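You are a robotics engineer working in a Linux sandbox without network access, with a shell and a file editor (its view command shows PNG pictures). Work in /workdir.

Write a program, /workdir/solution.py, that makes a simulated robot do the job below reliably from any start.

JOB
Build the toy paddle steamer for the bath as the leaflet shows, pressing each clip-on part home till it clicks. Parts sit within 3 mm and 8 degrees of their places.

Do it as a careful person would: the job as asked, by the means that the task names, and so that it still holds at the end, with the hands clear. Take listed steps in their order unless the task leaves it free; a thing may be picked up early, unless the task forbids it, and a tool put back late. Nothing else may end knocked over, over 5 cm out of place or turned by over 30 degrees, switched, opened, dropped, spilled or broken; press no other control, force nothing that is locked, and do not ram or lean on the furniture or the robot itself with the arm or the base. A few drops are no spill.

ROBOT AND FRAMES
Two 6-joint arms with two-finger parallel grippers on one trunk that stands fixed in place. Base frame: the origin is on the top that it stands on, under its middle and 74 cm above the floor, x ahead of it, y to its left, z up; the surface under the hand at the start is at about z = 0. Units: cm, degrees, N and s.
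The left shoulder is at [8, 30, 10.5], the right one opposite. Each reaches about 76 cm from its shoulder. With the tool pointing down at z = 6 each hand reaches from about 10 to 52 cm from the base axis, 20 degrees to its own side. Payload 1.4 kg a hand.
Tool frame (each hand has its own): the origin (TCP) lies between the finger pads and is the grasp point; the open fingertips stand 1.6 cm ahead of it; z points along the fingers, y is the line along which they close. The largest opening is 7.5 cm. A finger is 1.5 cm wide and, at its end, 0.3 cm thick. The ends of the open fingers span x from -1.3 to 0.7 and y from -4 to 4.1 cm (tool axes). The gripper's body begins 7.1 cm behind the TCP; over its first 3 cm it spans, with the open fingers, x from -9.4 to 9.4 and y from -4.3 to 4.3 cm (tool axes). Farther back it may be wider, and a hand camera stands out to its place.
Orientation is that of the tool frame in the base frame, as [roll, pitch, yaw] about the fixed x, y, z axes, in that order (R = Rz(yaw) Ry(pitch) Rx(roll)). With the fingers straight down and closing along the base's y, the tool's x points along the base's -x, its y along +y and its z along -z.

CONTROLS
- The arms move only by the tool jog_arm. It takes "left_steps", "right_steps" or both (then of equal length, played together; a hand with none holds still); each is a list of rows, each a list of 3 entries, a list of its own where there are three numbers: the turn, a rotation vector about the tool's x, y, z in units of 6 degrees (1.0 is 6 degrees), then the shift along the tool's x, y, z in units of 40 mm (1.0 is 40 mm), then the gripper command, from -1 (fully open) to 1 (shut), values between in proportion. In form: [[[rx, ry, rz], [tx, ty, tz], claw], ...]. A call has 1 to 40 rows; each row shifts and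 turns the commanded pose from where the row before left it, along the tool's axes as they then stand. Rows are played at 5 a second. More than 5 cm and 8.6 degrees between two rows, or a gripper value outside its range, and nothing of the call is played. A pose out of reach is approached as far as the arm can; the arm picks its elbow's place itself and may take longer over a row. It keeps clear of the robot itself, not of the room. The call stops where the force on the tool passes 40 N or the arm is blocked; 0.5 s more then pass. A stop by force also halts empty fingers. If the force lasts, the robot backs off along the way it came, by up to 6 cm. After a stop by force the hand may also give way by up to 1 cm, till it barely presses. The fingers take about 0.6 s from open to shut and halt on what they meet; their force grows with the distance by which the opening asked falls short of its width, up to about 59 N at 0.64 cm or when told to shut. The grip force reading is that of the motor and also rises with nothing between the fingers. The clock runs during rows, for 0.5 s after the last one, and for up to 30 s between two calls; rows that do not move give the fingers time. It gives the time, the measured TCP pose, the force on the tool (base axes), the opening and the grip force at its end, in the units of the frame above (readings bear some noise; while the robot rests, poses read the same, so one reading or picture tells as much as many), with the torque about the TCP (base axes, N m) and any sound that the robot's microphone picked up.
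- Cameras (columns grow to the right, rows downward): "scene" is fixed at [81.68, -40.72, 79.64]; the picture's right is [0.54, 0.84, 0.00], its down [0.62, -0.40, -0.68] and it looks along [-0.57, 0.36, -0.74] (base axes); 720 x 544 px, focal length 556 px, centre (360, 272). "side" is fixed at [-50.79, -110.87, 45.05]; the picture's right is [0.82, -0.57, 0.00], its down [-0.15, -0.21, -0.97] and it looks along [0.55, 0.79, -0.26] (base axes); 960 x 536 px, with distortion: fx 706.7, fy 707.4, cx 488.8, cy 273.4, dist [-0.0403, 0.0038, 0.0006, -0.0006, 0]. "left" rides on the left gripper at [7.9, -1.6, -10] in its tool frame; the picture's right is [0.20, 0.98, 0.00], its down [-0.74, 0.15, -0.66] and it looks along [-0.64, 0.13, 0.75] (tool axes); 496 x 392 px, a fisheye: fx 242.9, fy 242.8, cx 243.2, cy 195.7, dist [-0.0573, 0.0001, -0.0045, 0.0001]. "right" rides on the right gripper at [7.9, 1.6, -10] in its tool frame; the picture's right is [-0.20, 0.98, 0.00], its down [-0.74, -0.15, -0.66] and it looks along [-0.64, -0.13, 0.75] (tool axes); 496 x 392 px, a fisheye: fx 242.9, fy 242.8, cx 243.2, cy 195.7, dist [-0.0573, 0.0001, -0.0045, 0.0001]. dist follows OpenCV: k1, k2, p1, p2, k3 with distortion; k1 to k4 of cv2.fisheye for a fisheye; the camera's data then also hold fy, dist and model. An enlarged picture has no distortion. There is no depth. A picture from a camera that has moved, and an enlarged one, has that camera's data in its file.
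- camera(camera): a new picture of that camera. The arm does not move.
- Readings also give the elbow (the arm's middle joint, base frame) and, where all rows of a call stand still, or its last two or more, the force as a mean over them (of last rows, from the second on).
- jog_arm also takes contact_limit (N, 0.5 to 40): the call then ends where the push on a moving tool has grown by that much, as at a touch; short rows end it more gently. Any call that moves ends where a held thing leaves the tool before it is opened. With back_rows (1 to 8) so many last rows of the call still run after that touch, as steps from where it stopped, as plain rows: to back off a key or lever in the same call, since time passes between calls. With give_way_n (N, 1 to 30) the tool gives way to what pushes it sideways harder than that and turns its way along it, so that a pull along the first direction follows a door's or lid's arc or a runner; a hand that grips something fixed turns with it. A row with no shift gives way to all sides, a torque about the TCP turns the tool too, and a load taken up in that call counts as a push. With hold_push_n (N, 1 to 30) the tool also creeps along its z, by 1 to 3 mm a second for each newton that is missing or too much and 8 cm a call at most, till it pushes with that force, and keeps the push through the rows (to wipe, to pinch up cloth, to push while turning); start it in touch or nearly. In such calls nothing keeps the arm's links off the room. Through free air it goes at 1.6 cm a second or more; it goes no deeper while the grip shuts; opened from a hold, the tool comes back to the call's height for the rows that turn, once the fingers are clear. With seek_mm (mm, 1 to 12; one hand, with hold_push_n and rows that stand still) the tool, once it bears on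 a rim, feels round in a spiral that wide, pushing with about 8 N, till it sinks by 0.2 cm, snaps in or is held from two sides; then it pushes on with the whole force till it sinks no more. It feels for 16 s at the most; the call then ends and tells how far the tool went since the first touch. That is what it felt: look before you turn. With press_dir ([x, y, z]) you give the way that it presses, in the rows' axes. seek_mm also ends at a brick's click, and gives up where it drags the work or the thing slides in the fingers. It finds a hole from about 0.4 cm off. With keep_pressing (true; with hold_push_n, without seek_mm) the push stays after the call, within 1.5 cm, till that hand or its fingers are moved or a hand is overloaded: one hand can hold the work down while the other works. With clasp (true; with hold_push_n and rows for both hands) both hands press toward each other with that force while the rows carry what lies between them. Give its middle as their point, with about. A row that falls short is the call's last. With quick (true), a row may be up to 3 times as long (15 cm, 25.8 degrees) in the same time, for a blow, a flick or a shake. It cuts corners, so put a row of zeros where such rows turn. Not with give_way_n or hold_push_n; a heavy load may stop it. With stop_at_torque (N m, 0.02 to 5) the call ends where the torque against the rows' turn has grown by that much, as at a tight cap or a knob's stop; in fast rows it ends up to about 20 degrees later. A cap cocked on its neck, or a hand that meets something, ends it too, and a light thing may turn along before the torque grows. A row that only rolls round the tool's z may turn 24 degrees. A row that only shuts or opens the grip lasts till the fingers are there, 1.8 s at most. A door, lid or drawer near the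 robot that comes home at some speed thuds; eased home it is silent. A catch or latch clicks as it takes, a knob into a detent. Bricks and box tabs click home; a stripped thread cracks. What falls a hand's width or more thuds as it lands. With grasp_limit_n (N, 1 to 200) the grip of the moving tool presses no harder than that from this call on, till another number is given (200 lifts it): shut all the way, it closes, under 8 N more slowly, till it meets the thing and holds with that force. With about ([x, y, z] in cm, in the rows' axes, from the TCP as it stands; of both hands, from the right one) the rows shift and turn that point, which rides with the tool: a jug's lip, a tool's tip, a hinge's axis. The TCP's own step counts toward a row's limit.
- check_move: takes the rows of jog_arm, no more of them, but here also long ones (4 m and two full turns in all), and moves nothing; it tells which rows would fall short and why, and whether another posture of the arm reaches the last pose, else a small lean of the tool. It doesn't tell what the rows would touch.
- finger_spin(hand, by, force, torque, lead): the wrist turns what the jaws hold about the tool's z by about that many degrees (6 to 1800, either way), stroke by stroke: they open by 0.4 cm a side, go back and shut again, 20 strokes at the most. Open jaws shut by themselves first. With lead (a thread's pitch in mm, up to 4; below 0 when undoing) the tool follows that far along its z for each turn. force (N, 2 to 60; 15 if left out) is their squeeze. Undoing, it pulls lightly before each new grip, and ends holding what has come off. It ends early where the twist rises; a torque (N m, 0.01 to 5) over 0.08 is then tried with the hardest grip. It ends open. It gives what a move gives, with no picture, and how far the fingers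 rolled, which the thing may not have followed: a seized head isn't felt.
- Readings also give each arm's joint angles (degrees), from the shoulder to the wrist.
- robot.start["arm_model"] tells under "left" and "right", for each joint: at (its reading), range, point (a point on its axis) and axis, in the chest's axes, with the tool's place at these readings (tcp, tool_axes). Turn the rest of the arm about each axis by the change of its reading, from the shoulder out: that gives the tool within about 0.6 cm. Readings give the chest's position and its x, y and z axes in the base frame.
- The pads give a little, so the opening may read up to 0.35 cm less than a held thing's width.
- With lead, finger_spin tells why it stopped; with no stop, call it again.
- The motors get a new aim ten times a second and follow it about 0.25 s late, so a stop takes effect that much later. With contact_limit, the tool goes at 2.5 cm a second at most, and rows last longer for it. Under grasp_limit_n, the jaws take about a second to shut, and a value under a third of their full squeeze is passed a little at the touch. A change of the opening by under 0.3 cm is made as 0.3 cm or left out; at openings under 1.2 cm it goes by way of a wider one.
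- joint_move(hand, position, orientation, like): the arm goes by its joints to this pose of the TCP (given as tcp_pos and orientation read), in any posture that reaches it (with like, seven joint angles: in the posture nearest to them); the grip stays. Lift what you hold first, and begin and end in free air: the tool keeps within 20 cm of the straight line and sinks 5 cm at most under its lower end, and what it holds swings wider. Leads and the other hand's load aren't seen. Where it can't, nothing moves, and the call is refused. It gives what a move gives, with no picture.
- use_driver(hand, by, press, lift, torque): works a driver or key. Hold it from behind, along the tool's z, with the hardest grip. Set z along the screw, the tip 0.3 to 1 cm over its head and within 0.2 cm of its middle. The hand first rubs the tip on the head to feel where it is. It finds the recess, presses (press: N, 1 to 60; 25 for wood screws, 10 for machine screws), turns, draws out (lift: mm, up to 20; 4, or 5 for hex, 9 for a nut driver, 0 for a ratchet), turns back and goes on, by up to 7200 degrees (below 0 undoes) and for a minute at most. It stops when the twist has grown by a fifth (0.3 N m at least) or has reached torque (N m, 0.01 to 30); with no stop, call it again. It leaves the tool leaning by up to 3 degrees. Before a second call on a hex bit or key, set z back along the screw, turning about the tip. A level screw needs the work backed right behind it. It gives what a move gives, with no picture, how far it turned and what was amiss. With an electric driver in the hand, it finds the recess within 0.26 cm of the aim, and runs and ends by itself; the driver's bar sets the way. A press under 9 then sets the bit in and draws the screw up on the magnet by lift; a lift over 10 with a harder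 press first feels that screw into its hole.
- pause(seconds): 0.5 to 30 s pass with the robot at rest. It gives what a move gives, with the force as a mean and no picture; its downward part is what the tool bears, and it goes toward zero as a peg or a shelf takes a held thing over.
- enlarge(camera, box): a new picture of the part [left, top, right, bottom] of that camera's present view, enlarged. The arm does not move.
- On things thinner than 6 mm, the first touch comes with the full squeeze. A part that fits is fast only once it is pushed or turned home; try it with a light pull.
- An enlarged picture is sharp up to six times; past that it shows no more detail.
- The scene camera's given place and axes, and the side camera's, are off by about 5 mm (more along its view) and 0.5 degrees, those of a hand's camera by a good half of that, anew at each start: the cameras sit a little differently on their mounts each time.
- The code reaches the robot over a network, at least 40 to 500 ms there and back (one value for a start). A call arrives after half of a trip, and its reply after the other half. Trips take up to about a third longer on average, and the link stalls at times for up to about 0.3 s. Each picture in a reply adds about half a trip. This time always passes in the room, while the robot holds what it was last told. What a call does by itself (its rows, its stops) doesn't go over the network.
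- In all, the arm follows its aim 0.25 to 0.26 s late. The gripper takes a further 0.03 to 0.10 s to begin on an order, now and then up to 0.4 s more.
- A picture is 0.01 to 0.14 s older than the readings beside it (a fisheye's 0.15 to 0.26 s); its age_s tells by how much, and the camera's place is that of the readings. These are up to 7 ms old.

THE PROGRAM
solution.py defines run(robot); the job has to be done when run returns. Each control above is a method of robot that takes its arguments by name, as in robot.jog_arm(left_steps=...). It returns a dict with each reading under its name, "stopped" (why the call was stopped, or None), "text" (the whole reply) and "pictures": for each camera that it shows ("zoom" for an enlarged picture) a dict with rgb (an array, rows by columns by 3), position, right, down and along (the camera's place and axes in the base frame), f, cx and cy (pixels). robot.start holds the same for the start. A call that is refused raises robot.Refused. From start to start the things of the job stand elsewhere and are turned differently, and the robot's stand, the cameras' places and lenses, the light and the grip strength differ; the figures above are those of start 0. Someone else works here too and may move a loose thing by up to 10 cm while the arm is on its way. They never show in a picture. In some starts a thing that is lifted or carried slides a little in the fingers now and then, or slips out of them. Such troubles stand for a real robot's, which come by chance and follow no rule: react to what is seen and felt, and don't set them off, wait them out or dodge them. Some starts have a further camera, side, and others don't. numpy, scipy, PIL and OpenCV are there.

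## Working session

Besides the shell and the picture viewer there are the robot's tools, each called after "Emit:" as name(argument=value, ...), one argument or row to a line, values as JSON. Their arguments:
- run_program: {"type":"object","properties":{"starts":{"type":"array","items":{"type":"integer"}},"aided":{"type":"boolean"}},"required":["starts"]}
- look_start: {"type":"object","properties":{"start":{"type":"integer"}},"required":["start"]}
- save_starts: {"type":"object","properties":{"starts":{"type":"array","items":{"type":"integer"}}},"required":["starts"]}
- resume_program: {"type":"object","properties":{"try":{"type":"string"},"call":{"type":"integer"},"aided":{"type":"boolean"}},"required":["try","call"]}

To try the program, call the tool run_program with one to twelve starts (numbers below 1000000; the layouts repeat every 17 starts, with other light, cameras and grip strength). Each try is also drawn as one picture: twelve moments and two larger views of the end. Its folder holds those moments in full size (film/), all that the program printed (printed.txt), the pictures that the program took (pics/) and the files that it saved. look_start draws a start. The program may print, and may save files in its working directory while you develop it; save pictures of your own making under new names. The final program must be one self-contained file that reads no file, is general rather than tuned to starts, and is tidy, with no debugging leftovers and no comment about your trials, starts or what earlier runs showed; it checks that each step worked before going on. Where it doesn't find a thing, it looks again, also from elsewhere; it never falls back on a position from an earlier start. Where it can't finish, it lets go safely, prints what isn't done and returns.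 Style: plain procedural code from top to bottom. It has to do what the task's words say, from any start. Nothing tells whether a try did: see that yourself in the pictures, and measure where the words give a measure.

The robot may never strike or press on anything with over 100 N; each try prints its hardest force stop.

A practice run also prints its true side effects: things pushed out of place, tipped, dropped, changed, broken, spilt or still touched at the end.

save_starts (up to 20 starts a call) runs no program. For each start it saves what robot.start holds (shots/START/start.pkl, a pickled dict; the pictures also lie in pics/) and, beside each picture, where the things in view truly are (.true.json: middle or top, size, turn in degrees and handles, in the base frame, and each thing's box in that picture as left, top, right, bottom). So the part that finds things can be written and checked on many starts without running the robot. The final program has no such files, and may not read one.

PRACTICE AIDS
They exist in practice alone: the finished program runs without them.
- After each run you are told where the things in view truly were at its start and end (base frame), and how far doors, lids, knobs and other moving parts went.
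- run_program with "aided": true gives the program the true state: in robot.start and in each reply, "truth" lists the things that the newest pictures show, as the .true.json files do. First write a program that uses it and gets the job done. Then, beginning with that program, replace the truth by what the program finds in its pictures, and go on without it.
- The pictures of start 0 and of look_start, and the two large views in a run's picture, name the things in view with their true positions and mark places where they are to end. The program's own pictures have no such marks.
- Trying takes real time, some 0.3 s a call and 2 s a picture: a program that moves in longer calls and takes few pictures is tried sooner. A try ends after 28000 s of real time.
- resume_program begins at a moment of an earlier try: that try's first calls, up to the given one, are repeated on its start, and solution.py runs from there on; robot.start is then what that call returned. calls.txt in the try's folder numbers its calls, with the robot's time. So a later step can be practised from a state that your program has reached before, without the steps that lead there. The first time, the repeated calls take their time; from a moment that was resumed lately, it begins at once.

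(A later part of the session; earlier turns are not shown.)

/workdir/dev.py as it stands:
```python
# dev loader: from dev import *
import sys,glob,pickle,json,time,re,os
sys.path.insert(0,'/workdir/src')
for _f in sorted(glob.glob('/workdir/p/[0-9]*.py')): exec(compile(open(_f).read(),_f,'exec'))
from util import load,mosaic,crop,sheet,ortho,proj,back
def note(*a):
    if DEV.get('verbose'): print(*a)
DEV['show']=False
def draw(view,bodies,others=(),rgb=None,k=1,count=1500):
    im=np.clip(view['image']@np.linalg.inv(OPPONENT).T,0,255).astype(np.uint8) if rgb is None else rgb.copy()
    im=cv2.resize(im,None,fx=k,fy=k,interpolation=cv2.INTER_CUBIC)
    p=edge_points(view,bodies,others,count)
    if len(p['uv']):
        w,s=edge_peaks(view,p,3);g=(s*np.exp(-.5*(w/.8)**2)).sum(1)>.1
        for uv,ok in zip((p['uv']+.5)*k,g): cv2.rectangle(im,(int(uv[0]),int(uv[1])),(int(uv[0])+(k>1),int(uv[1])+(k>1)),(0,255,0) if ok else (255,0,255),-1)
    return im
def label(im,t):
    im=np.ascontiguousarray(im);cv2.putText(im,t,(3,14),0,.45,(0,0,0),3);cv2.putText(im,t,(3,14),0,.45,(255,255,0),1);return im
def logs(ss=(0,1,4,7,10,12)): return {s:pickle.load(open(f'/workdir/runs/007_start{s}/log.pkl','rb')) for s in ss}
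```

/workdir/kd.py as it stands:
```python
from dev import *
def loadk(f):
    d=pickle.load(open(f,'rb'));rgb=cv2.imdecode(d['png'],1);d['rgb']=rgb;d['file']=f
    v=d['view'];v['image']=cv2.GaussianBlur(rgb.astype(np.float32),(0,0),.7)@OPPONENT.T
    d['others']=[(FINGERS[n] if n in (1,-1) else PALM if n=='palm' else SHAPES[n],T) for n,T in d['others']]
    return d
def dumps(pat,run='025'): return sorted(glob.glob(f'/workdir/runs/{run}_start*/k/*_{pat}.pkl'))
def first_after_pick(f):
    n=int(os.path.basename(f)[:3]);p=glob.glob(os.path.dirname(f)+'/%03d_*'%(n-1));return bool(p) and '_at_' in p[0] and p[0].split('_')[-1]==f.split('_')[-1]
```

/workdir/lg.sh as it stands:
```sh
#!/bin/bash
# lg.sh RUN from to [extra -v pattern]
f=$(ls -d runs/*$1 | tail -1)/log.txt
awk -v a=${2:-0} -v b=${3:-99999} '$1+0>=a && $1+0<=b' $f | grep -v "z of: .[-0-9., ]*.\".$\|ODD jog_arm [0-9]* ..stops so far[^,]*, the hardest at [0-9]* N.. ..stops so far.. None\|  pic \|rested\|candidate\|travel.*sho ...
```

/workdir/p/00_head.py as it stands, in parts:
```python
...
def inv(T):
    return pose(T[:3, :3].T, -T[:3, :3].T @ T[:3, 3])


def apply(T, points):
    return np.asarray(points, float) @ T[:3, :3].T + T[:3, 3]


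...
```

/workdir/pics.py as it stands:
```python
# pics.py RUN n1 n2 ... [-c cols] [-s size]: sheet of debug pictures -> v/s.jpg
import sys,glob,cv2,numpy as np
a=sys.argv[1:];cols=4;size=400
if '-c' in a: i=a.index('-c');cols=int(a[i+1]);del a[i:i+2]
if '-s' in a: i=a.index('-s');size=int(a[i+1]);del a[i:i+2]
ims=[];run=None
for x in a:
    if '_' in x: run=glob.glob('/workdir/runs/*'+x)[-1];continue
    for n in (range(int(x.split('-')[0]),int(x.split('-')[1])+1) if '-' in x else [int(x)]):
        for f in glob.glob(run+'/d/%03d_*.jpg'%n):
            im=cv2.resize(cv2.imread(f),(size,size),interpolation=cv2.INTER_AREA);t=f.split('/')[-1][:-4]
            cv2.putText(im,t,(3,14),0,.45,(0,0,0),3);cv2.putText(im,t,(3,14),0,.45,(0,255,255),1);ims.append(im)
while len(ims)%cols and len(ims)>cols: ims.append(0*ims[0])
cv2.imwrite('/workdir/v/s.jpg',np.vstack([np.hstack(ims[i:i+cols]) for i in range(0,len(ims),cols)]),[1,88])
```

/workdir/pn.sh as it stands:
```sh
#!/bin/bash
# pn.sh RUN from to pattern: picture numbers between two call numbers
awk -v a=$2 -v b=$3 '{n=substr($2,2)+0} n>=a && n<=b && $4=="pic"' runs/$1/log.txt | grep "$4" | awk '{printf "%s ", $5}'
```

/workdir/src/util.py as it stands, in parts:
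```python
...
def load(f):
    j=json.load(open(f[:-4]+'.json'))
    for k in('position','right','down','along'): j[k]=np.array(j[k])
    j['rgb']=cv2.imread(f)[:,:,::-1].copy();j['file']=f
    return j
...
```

```bash
cd /workdir; W=190 ./lg.sh 030_start12 1298 1490 'down \|settled\|locate\|   off \|refit' | head -90
```

```text
1298.8 #999 IS ON? ring 0.82 free 0.82 colour 0.90 [-0.18 -0.07 0. ] [0.09 0.04 0.02] True False
1298.8 #999 RESULT ring True fast False 9 0
1298.8 #999 saved w16.pkl call 999
1298.8 #999 STEP 16 roof rss ['374416', '190900']
1298.8 #999 plan roof take 1.76 (best 1.55) put 2.73 total 4.49 (seat best 2.17) h 1 g 283 3.58 end 0 1 [42.6 -3.63 10.62] 1.00
1307.8 #1001 allowed? every row is in reach
1324.2 #1011 at grasp [0.04 -0. 0.07] [-0.4 -0.8 1.1]
1326.9 #1013 closed gap 3.44 width 3.58 57.10 [-0.2 1.2 2.7]
1328.0 #1015 grip off plan [-0.29 0.1 -0.1 ] [-0.04 0.01 -0.02]
1328.0 #1015 suited turn 0.05 gap 0.30 free 4.7
1336.1 #1018 suited turn 0.01 gap 0.21 free 4.8
1339.5 #1020 align [1.94 -0.07 0.28] [-0.58 0.95 1.23] [4.1 -1.4 9.4] [-0.84 0.51 0.22 -0.02 -1.53 -0.87]
1342.4 #1022 align [2.75 0.66 1.11] [-0.34 0.79 0.72] [1.4 -0.7 10.6] [-0.91 0.6 0.36 -0.04 -3.03 -0.49]
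1345.2 #1024 align [-2.23 0.35 -0.4 ] [-0.09 -0.56 -0.5 ] [1.7 -1.5 8.6] [-0.91 0.5 0.34 -0.49 -2.17 -0.42]
1348.1 #1026 align [-1.98 -0.13 -0.79] [0.11 -0.48 -0.47] [0.2 -1.5 5.7] [-0.95 0.44 0.26 -0.64 -1.22 -0.66]
1351.0 #1028 align [-1.09 0.13 -0.21] [0.05 -0.12 -0.48] [4.2 1.6 5. ] [-0.93 0.47 -0.24 -0.3 -0.75 -0.91]
1353.9 #1030 align [-0.98 -0.2 -0.41] [0.01 -0.11 -0.46] [6.7 2. 3.7] [-0.99 0.29 -0.28 -0.24 -0.22 -0.94]
1356.8 #1032 align [-0.67 -0.04 0.19] [0.16 -0.06 -0.29] [5.4 1.6 1.7] [-0.99 0.08 -0.16 -0.24 0.15 -0.92]
1358.4 #1035 boat support 0.78 [-0.14 0.13 0.27] [-0.06 0.19 -0.05]
1358.4 #1035 touch [17.57 -1.45 -0.15] [0.15 0.09 0.72] entry 0.61 aim [0. 0. 0.] [4.8 1.6 6.1]
1358.4 #1035 MISS roof 1 bias [0.01 0.02 0.06]
1364.2 #1037 suited turn 0.33 gap 0.19 free -10.4
1364.2 #1037 PUT BACK roof inf
1371.7 #1040 suited turn 0.29 gap 0.09 free 21.6
1382.2 #1049 plan roof take 1.64 (best 1.64) put 3.11 total 4.75 (seat best 2.17) h 1 g 221 3.58 end 0 1 [42.6 -3.63 10.62] 1.00
1382.2 #1050 allowed? every row is in reach
1397.3 #1060 at grasp [0.01 0.08 0.01] [-0.6 0.9 1.8]
1399.8 #1062 closed gap 3.46 width 3.58 56.10 [2.2 0.8 3.8]
1400.9 #1064 grip off plan [0.18 -0.47 -0.08] [-0.1 0.02 -0.06]
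1400.9 #1064 suited turn 0.01 gap 0.25 free 10.9
1405.2 #1067 suited turn 0.00 gap 0.26 free 11.8
1408.7 #1069 boat support 0.29 [0.16 0.34 0.16] [-0.03 -0.02 0.03]
1408.7 #1069 align [-0.65 -0.01 -0.23] [-0.56 0.55 0.45] [3.7 3. 6.7] [-1.02 0.24 -0.07 -0.32 0.56 -1. ]
1411.8 #1071 boat support 0.26 [0. 0. 0.] [0. 0. 0.]
1411.8 #1071 align [0.82 0.51 0.22] [-0.04 0.08 0.36] [3. 0.8 11. ] [-0.92 0.17 0.46 -0.67 0.14 -1. ]
1415.0 #1073 boat support 0.29 [0. 0. 0.] [0. 0. 0.]
1415.0 #1073 align [0.54 -0.72 0.1 ] [0.1 0.17 0.34] [2.2 0.5 12. ] [-0.96 0.52 0.23 -0.25 0.07 -1.01]
1418.2 #1075 boat support 0.29 [0. 0. 0.] [0. 0. 0.]
1418.2 #1075 align [0.76 -0.32 0.13] [0.09 0.16 0.29] [-0.6 -0.7 12.4] [-0.91 0.68 0.25 -0.04 -0.25 -0.99]
1421.3 #1077 boat support 0.26 [0. 0. 0.] [0. 0. 0.]
1421.3 #1077 align [0.5 -0.51 -0.01] [0.17 0.12 0.27] [-2.1 -2.4 11.9] [-0.88 0.79 0.34 0.18 -0.36 -1.01]
1424.5 #1079 boat support 0.27 [0. 0. 0.] [0. 0. 0.]
1424.5 #1079 align [0.55 -0.25 0.32] [0.11 0.17 0.23] [0.6 -1.8 16.9] [-0.85 0.73 0.69 0.15 -0.63 -0.87]
1427.8 #1081 boat support 0.33 [1.29 0.78 0.19] [-0.06 -0.09 0.14]
1427.8 #1081 align [-1.07 -1.49 -0.06] [0.2 0.26 0.04] [-0.5 -2. 17.4] [-0.96 0.91 0.57 0.53 -0.53 -0.86]
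1429.8 #1084 boat support 0.26 [0. 0. 0.] [0. 0. 0.]
1429.8 #1084 touch [3.69 0.06 0.02] [0.15 0.16 1.13] entry 0.61 aim [0. 0. 0.] [-3.7 -2.9 15. ]
1429.8 #1084 MISS roof 1 bias [0. 0. 0.]
1431.9 #1086 suited turn 0.03 gap 0.26 free 9.4
1434.9 #1088 boat support 0.29 [1.01 0.72 0.46] [-0.07 -0.07 0.1 ]
1434.9 #1088 align [-0.56 -1.35 -0.43] [0.27 0.22 0.08] [0. -1.2 18.5] [-0.97 1.07 0.47 0.94 -0.57 -0.86]
1438.1 #1090 boat support 0.26 [0. 0. 0.] [0. 0. 0.]
1438.1 #1090 align [1.76 0.36 0.33] [0.15 0.13 0.17] [0.9 0.2 17.3] [-0.89 1.13 0.34 1.44 -0.83 -0.97]
1441.3 #1092 boat support 0.29 [0. 0. 0.] [0. 0. 0.]
1441.3 #1092 align [-0.06 -0.57 0.17] [0.17 0.06 0.13] [0.6 -0.1 19.4] [-0.95 1.09 0.57 1.5 -0.65 -0.85]
1444.4 #1094 boat support 0.28 [0.85 0.3 0.04] [-0.11 -0.08 0.15]
1444.4 #1094 align [-0.77 -0.43 0.13] [0.24 0.18 -0.06] [-0.2 -0.8 18.6] [-0.96 0.77 1.23 1.23 -0.68 -0.76]
1447.6 #1096 boat support 0.29 [0. 0. 0.] [0. 0. 0.]
1447.6 #1096 align [0.24 0.69 -0.15] [-0.22 -0.22 -0.1 ] [2.2 0.5 16.4] [-0.99 0.64 1.18 1.04 -0.45 -0.83]
1450.8 #1098 boat support 0.26 [0. 0. 0.] [0. 0. 0.]
1450.8 #1098 align [-0.8 0.96 -0.26] [-0.45 -0.34 -0.18] [1.2 0.7 15.2] [-1. 0.76 0.87 0.53 -0.29 -0.95]
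1454.0 #1100 boat support 0.25 [0. 0. 0.] [0. 0. 0.]
1454.0 #1100 align [-1. 0.42 -0. ] [-0.17 -0.27 -0.13] [-0.2 0.9 15.7] [-1.04 0.53 1.2 -0.12 0.09 -0.87]
1456.0 #1103 boat support 0.28 [0. 0. 0.] [0. 0. 0.]
1456.0 #1103 touch [18.93 -5.42 0.01] [-0.17 -0.07 0.86] entry 0.61 aim [-0.02 -0.02 0. ] [-2.2 -1.6 18.7]
1456.0 #1104 ODD jog_arm 1104 ['the right tool went since the first touch: [0.01, 0.02, 0.02]']
1474.3 #1104 SEEK [-0.06 0.23 0.1 ] [-6.8 -6.2 7.6] tool z [0.11 0.35 -0.93]
1474.3 #1106 boat support 0.27 [0. 0. 0.] [0. 0. 0.]
1474.3 #1106 sought [17.88 -4.2 0.22] [-0.26 0.14 0.95] [-6.8 -6.2 7.6]
1474.3 #1106 MISS roof 2 bias [-0.12 -0.25 0.2 ]
1478.1 #1108 suited turn 2.00 gap 0.19 free -9.3
1478.1 #1108 PUT BACK roof inf
1478.1 #1109 ODD joint_move 1109 ['stopped (right hand): the force on the tool passed its limit at 45 N (the readings are from after the stop); the commanded pose is now the measured one']
1480.0 #1110 ODD jog_arm 1110 ['stopped in row 7 (right hand): the force on the tool passed its limit at 45 N (the readings are from after the stop); the commanded pose is now the measured o
1482.0 #1110 TRAVEL CUT SHORT [24.48 40.7 -41.41 65.04 14.4 -19.63] [1.3 25.6 0.5 43.36 0.13 2.36]
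1488.6 #1115 suited turn 0.60 gap 0.06 free 35.0
```

```bash
cd /workdir; ./pn.sh 030_start12 1015 1116 .; echo; python pics.py 030_start12 $(./pn.sh 030_start12 1016 1036 . | awk '{print $1,$3,$5,$(NF-1),$NF}') $(./pn.sh 030_start12 1065 1116 . | awk '{print $1,$2,$3,$4,$(NF-3),$(NF-2),$(NF-1)}') -c 4 -s 380
```

```text
402 403 404 405 406 407 408 409 410 411 412 413 414 415 416 417 418 419 420 421 422 423 424 425 426 427 428 429 430 431 432 433 434 435 436 437 438 439 440 441 442 443 444 445 446 447 448 449 450 451 452 453 454 455 456 457 458 459 460 461 462 
```

View /workdir/v/s.jpg

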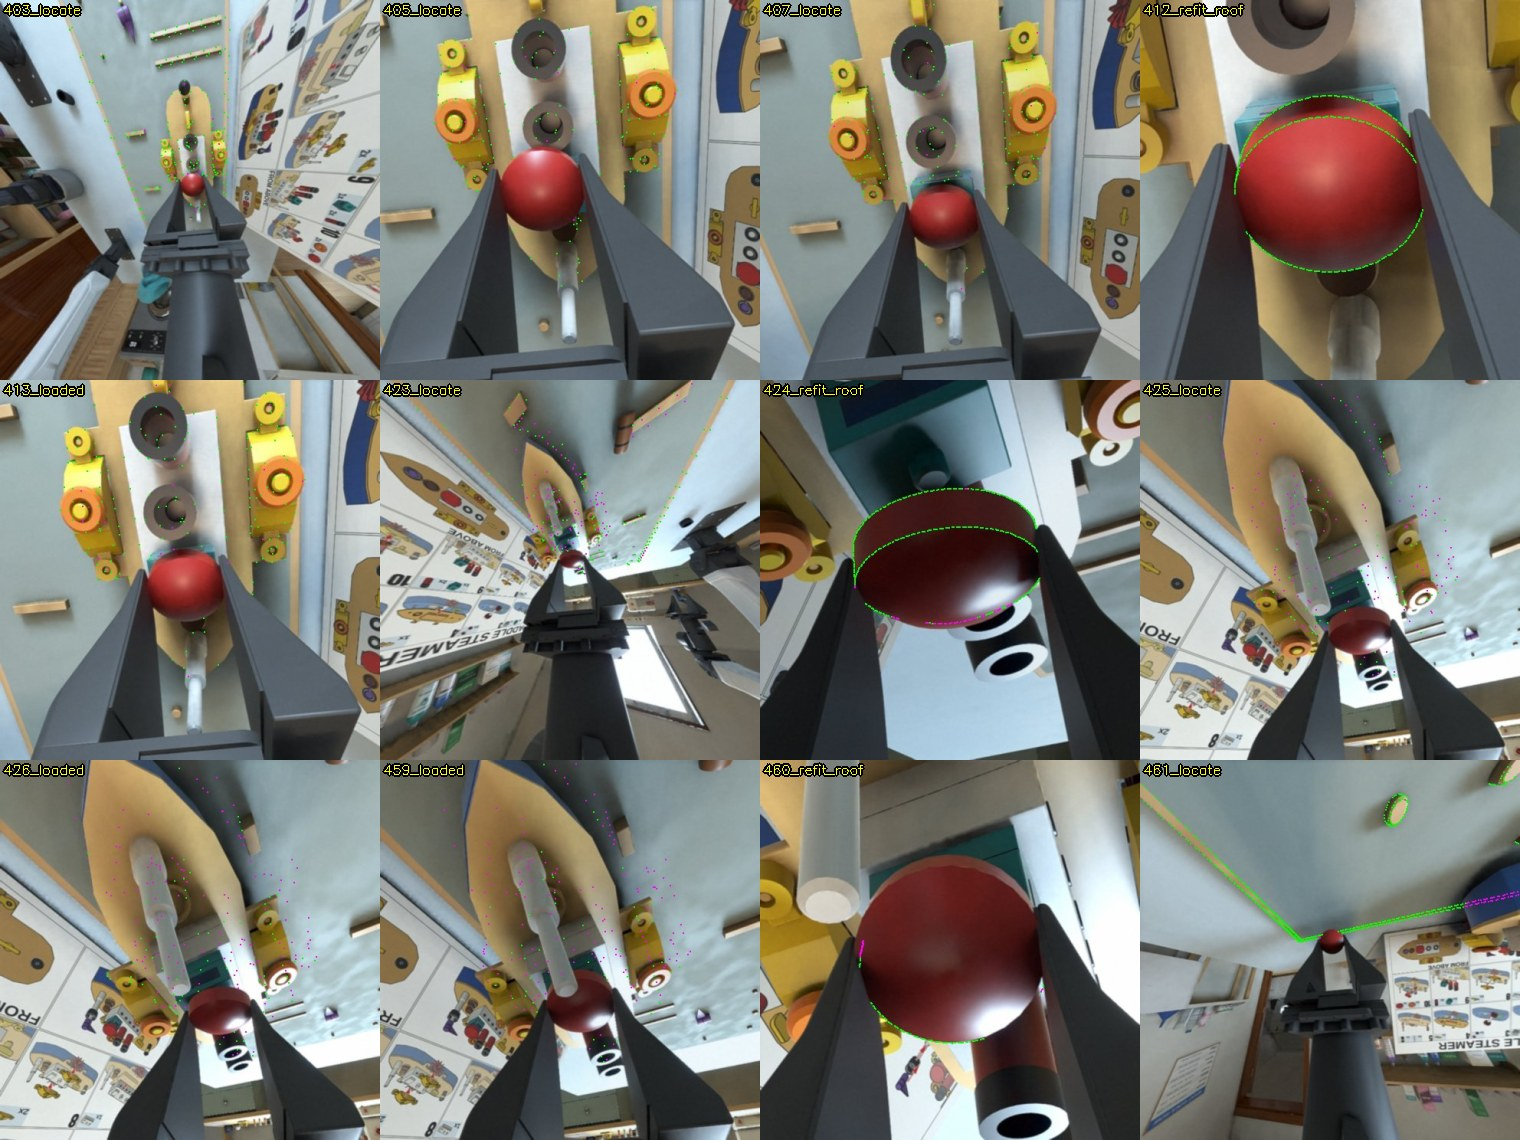

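```bash
cd /workdir; awk '$1>=1327 && $1<=1383' runs/030_start12/log.txt | grep "travel\|locate\|ODD\|down" | grep -v pic | cut -c1-170; cat > t41.py <<'EOF'
from kd import *
w=pickle.load(open('runs/030_start12/w16.pkl','rb'))
top=apply(w['boat'],[9.5,0,13.55]);foot=apply(w['boat'],[9.5,0,9.86])
for f in sorted(glob.glob('runs/030_start12/k/*hand_roof.pkl'))[:6]:
    d=pickle.load(open(f,'rb'));print(d['call'],'top in tool',apply(inv(d['tool']),top),apply(inv(d['tool']),foot),'tool z',d['tool'][:3,2],'height',d['expected'][2,3]-10.62)
EOF
python t41.py; ls runs/030_start12/film runs/006_start4/* | head -40
```

```text
1328.0 #1015 c130 travel right [ 25.85  36.07 -32.69  82.96  20.39 112.27] 8 short 0.30
1336.1 #1017 c130 locate right reach 0.41 support 0.80 n 387 [0.1  0.31 0.14] [ 0.11  0.16 -0.02] chi 5.5
1339.5 #1020 c130 locate right reach 0.28 support 0.77 n 345 [-0.49  0.2   0.15] [ 0.    0.09 -0.1 ] chi 16.4
1342.4 #1022 c130 locate right reach 0.23 support 0.77 n 333 [-0.27  0.01 -0.11] [ 0.13 -0.08 -0.11] chi 12.8
1345.2 #1024 c130 locate right reach 0.30 support 0.78 n 348 [0.01 0.12 0.17] [ 0.03  0.14 -0.  ] chi 4.3
1348.1 #1026 c130 locate right reach 0.17 support 0.79 n 340 [0.2  0.03 0.05] [-0.05  0.1   0.07] chi 11.0
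1351.0 #1028 c131 locate right reach 0.21 support 0.78 n 337 [ 0.08 -0.01 -0.03] [ 0.07 -0.08  0.03] chi 3.8
1353.9 #1030 c131 locate right reach 0.12 support 0.78 n 336 [ 0.07  0.01 -0.02] [ 0.08 -0.05  0.05] chi 10.7
1356.8 #1032 c131 locate right reach 0.22 support 0.79 n 337 [ 0.07  0.09 -0.02] [ 0.03 -0.04  0.04] chi 2.0
1358.4 #1033 c131       down 0.37 [0.09 0.12 0.6 ] [4.8 1.6 6.1]
1364.2 #1037 c132 travel right [ 13.92  36.38 -11.22  67.8  -18.2  -95.48] 2 short 0.37
1371.7 #1039 c132 locate right reach 0.41 support 0.47 n 341 [-0.34  0.23 -0.33] [-0.02 -0.13  0.05] chi 6.7
1376.3 #1042 c132       down 0.99 [-0.07 -0.08  0.82] [-4.8 -0.8 -1. ]
1377.1 #1043 c132       down 0.74 [-0.02 -0.01  0.71] [-0.7 -0.5  1. ]
1378.0 #1044 c132       down 0.49 [-0.03 -0.03  0.49] [-1.3  0.2  2.2]
1378.8 #1045 c132       down 0.24 [-0.06 -0.02  0.34] [1.1 0.6 6. ]
1382.2 #1050 c133 travel right [ 1.29 25.27 -0.8  44.99  0.15  2.36] 1 short 0.17
1015 top in tool [-18.05  -0.55 -17.14] [-19.31  -0.53 -13.67] tool z [ 0.08 -0.33 -0.94] height -7.795792002621681
1018 top in tool [-6.47 -0.04 -1.83] [-7.72 -0.11  1.64] tool z [ 0.02  0.34 -0.94] height 2.753758449097651
1034 top in tool [-5.23 -0.47 -3.83] [-6.57 -0.45 -0.39] tool z [-0.    0.36 -0.93] height 0.6009188450235445
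1037 top in tool [-9.67 -7.24 -3.12] [-10.51  -8.21   0.34] tool z [ 0.26  0.23 -0.94] height 3.605955255770237
1040 top in tool [-17.19  -1.01 -15.99] [-18.43  -0.99 -12.51] tool z [ 0.08 -0.32 -0.94] height -6.972321141550499
1064 top in tool [  2.2   21.44 -11.92] [ 3.8  21.43 -8.59] tool z [ 0.43 -0.05 -0.9 ] height -7.70019906573523
runs/006_start4/calls.txt
runs/006_start4/film.png
runs/006_start4/printed.txt
runs/006_start4/solution.py

runs/006_start4/film:
00_0s.png
01_0s.png
02_7s.png
03_7s.png
04_7s.png
05_12s.png
06_12s.png
07_18s.png
08_18s.png
09_18s.png
10_22s.png
11_22s.png

runs/006_start4/pics:
000_left.json
000_left.png
000_right.json
000_right.png
000_scene.json
000_scene.png
000_side.json
000_side.png
004_zoom.json
004_zoom.png
005_zoom.json
005_zoom.png
006_zoom.json
006_zoom.png
010_zoom.json
010_zoom.png
011_zoom.json
011_zoom.png
012_zoom.json
012_zoom.png
```

```bash
cd /workdir; W=170 ./lg.sh 030_start8 1172 1496 'down \|settled\|locate\|   off \|refit\|allowed\|at grasp\|closed\|boat support\|ODD\|suited\|press ' | sed 's/entry 0.61//' | awk '/align/{a=$0;n++;next} {if(a){print n" x "substr(a,1,100);a="";n=0} print}' | cut -c1-140
```

```text
1172.2 #942 IS ON? ring 0.81 free 0.81 colour 0.89 [0.01 -0.13 -0. ] [0.08 -0.09 0.03] True False
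1172.2 #942 RESULT ring True fast False 9 0
1172.2 #942 saved w16.pkl call 942
1172.2 #942 STEP 16 roof rss ['202324', '190308']
1172.2 #942 plan roof take 1.47 (best 1.20) put 1.82 total 3.29 (seat best 1.70) h 1 g 224 3.58 end 0 1 [42.34 -9.67 10.62] 1.00
1197.5 #958 grip off plan [-1.75 -0.05 0.64] [0.06 -0.02 -0.09]
2 x 1209.3 #965 align [0.12 -0.13 -0.23] [0.01 0.05 -0.03] [5.1 2.7 0.9] [-0.1 -0.29 0.23 -0.56 0.6 -0.6
1211.9 #969 touch [-0.18 -0.05 0.09] [-0.08 0.01 0.61]  aim [0. 0. 0.] [4. 0.9 4.7]
1211.9 #969 MISS roof 1 bias [-0. -0. 0.]
1 x 1216.7 #973 align [0.46 -0.15 -0.69] [-0.05 -0.03 -0.06] [4.9 2.2 1.2] [-0.09 -0.31 0.27 -0.7 0.54 -
1219.3 #977 touch [0.5 -0.26 -0.55] [0.02 -0.07 0.75]  aim [0.07 -0.03 0. ] [4.6 1.4 6.5]
1237.0 #978 SEEK [-0.04 0.05 -0.29] [-5. -3.2 8.4] tool z [0.1 0.33 -0.94]
1237.0 #980 sought [0.88 -0.99 1.21] [-0.09 -0.11 0.57] [-5. -3.2 8.4]
1237.0 #980 MISS roof 2 bias [0.01 0.03 -0.02]
2 x 1244.5 #986 align [-0.48 0.47 -0.77] [0.02 -0.06 -0.22] [4.6 2.3 7.3] [-0.28 -0.69 0.14 -0.66 1.08 -
1246.2 #989 touch [0.24 -0.38 -0.59] [0.1 0.01 0.73]  aim [0.09 0.08 -0.02] [3.1 1. 12.8]
1263.9 #990 SEEK [-0.06 -0.04 -0.02] [2.5 0. 14.3] tool z [0.13 0.34 -0.93]
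1263.9 #992 sought [1.88 -2.38 0.34] [0.07 0.02 0.79] [2.5 0. 14.3]
1263.9 #992 MISS roof 3 bias [-0.05 -0.12 0.09]
5 x 1280.2 #1004 align [-0.26 -0.1 0.23] [-0.01 0.05 -0.1 ] [4.8 2.4 2.2] [-0.44 -2.17 0.83 -2.78 1.85 -
1282.8 #1008 touch [-0.07 -0.41 0.22] [-0.06 -0.32 0.62]  aim [0.02 -0.22 0.09] [2.9 2.1 5.5]
1300.7 #1009 SEEK [-0.09 0.11 -0.13] [-2.3 -2.1 11. ] tool z [0.11 0.33 -0.94]
1300.7 #1011 sought [1.12 -1.36 0.03] [-0.06 -0.45 0.62] [-2.3 -2.1 11. ]
1300.7 #1011 MISS roof 4 bias [-0.02 -0.05 0.04]
5 x 1316.6 #1023 align [-0.11 -0.08 0.24] [-0.04 0.01 -0.14] [5.1 3.4 1.6] [-0.61 -3.16 0.71 -2.78 2.34 
1319.2 #1027 touch [0.01 -0.44 0.25] [-0.07 -0.18 0.6 ]  aim [0.08 -0.15 0.04] [3.8 2.7 7.1]
1337.2 #1028 SEEK [-0.04 0.08 -0.14] [-3. -1.4 10.7] tool z [0.1 0.34 -0.93]
1337.2 #1030 sought [1.83 -1.33 0.97] [-0.1 -0.16 0.58] [-3. -1.4 10.7]
1337.2 #1030 MISS roof 5 bias [0. 0.01 -0. ]
1339.1 #1031 PUT BACK roof 1.27
1356.9 #1046 plan roof take 1.36 (best 1.25) put 2.13 total 3.49 (seat best 1.70) h 1 g 283 3.58 end 0 1 [42.34 -9.67 10.62] 1.00
1374.9 #1060 grip off plan [0.01 0.01 0. ] [0.05 -0.01 0.05]
2 x 1388.3 #1067 align [0.17 -0.19 0.2 ] [-0.03 0. 0.04] [3.4 0.4 1.2] [-0.07 -0.06 0.38 -0.78 0.73 -0.5
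1392.7 #1073 touch [2.92 0.29 -0.83] [0.01 0.01 0.4 ]  aim [0. 0. 0.] [4.1 -1.9 7. ]
1392.7 #1073 MISS roof 1 bias [-0.01 -0.01 -0.13]
2 x 1400.3 #1079 align [0.16 -0.22 -0.42] [-0.04 0.03 0.12] [1.1 -0.1 1.3] [-0.08 0.28 0.1 -0.62 0.35 -0
1403.7 #1084 touch [0.98 0.1 -0.5 ] [0.02 -0.01 0.43]  aim [-0.11 -0.06 -0.13] [2.2 -1.7 5.6]
1421.6 #1085 SEEK [-0.17 -0.24 -0.3 ] [5.4 1.6 8.8] tool z [0.05 0.6 -0.8 ]
1421.6 #1087 sought [5.77 -3.8 -0.21] [0.01 0.03 0.32] [5.4 1.6 8.8]
1421.6 #1087 MISS roof 2 bias [-0.01 -0. -0.23]
7 x 1443.3 #1103 align [-0.56 0.46 -0.46] [-0.29 -0.51 -0.11] [3.9 -2. 6.2] [-0.45 -0.16 -0.33 -2.73 3.2
1443.3 #1103 PUT BACK roof 0.53
1458.4 #1117 plan roof take 1.61 (best 1.46) put 2.13 total 3.74 (seat best 1.71) h 1 g 269 3.58 end 0 1 [42.34 -9.67 10.62] 1.00
1471.0 #1130 grip off plan [0.06 -0.4 0.01] [0.09 0. 0.06]
2 x 1480.6 #1137 align [-0.43 -0.21 -0.13] [0.03 0.01 0.15] [3.1 1.5 1.3] [-0.09 0.22 -0.41 -0.06 0.59 -
1484.9 #1143 touch [0.91 -0.07 0.57] [0.04 0.09 0.26]  aim [0. 0. 0.] [4.3 0.7 5.1]
1493.3 #1148 pressed True True
```

```bash
cd /workdir; python - <<'EOF'
import re,glob,numpy as np
rows=[]
for f in glob.glob('runs/0[23][09]_start*/log.txt'):
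    k=0;kind=''
    for l in open(f):
        if 'STEP' in l: kind=l.split()[5]
        if ' align ' in l:
            v=re.findall(r'\[([^\]]*)\]',l)
            if len(v)==4:
                rows.append((k,*[float(x) for x in v[1].split()],*[float(x) for x in v[2].split()]));k+=1
        if 'travel' in l: k=0
r=np.array(rows);np.set_printoptions(precision=2,suppress=True)
for k in range(5):
    a=r[r[:,0]==k];print(k,len(a),'lateral',np.percentile(np.hypot(a[:,1],a[:,2]),[50,75,90,97,100]),'z',np.percentile(a[:,3],[0,3,10,50,90,97,100]),'fz',np.percentile(a[:,6],[3,50,75,90,97]))
EOF
```

```text
0 164 lateral [0.29 0.4  0.6  0.84 1.14] z [-0.39 -0.31 -0.18  0.23  0.62  0.87  1.31] fz [-1.06  1.55  2.12  3.07  6.7 ]
1 162 lateral [0.08 0.12 0.18 0.3  0.86] z [-0.59 -0.4  -0.25 -0.01  0.19  0.35  1.09] fz [0.15 1.55 2.   2.6  4.51]
2 93 lateral [0.07 0.15 0.19 0.32 0.67] z [-0.5  -0.35 -0.21 -0.03  0.15  0.27  0.37] fz [-0.25  1.5   2.3   2.9   5.79]
3 49 lateral [0.07 0.17 0.28 0.36 0.49] z [-0.47 -0.36 -0.21 -0.02  0.15  0.32  0.39] fz [0.09 1.7  2.3  2.82 7.42]
4 26 lateral [0.11 0.15 0.24 0.33 0.36] z [-0.54 -0.49 -0.27 -0.01  0.12  0.23  0.27] fz [0.35 2.15 2.6  6.6  9.58]
```

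```bash
cd /workdir && ls && wc -l p/*.py
```

```text
build.py
cmp.py
dev.py
e.py
e1.py
e2.py
kd.py
kv.py
lg.sh
lint.py
m1.py
o1.txt
o2.txt
p
p_bak025
p_bak029
pics
pics.py
pn.sh
rep.py
runs
shapefit.py
shots
sm.py
solution.py
src
start0
t1.py
t10.py
t11.py
t12.py
t13.py
t14.py
t15.py
t16.py
t17.py
t18.py
t19.py
t2.py
t20.py
t21.py
t22.py
t23.py
t24.py
t25.py
t26.py
t27.py
t28.py
t3.py
t30.py
t31.py
t32.py
t33.py
t34.py
t35.py
t36.py
t37.py
t38.py
t39.py
t4.py
t40.py
t41.py
t5.py
t6.py
t7.py
t8.py
t9.py
v
x
    95 p/00_head.py
   108 p/10_mesh.py
   160 p/20_shapes.py
    29 p/25_parts.py
   202 p/30_fit.py
   200 p/35_search.py
   167 p/40_arm.py
   188 p/45_room.py
   173 p/50_look.py
   309 p/55_survey.py
   228 p/60_grasp.py
   129 p/63_close.py
   221 p/65_hold.py
   229 p/70_seat.py
    56 p/75_drag.py
   158 p/80_job.py
    81 p/85_dev.py
    15 p/90_run.py
  2748 total
```

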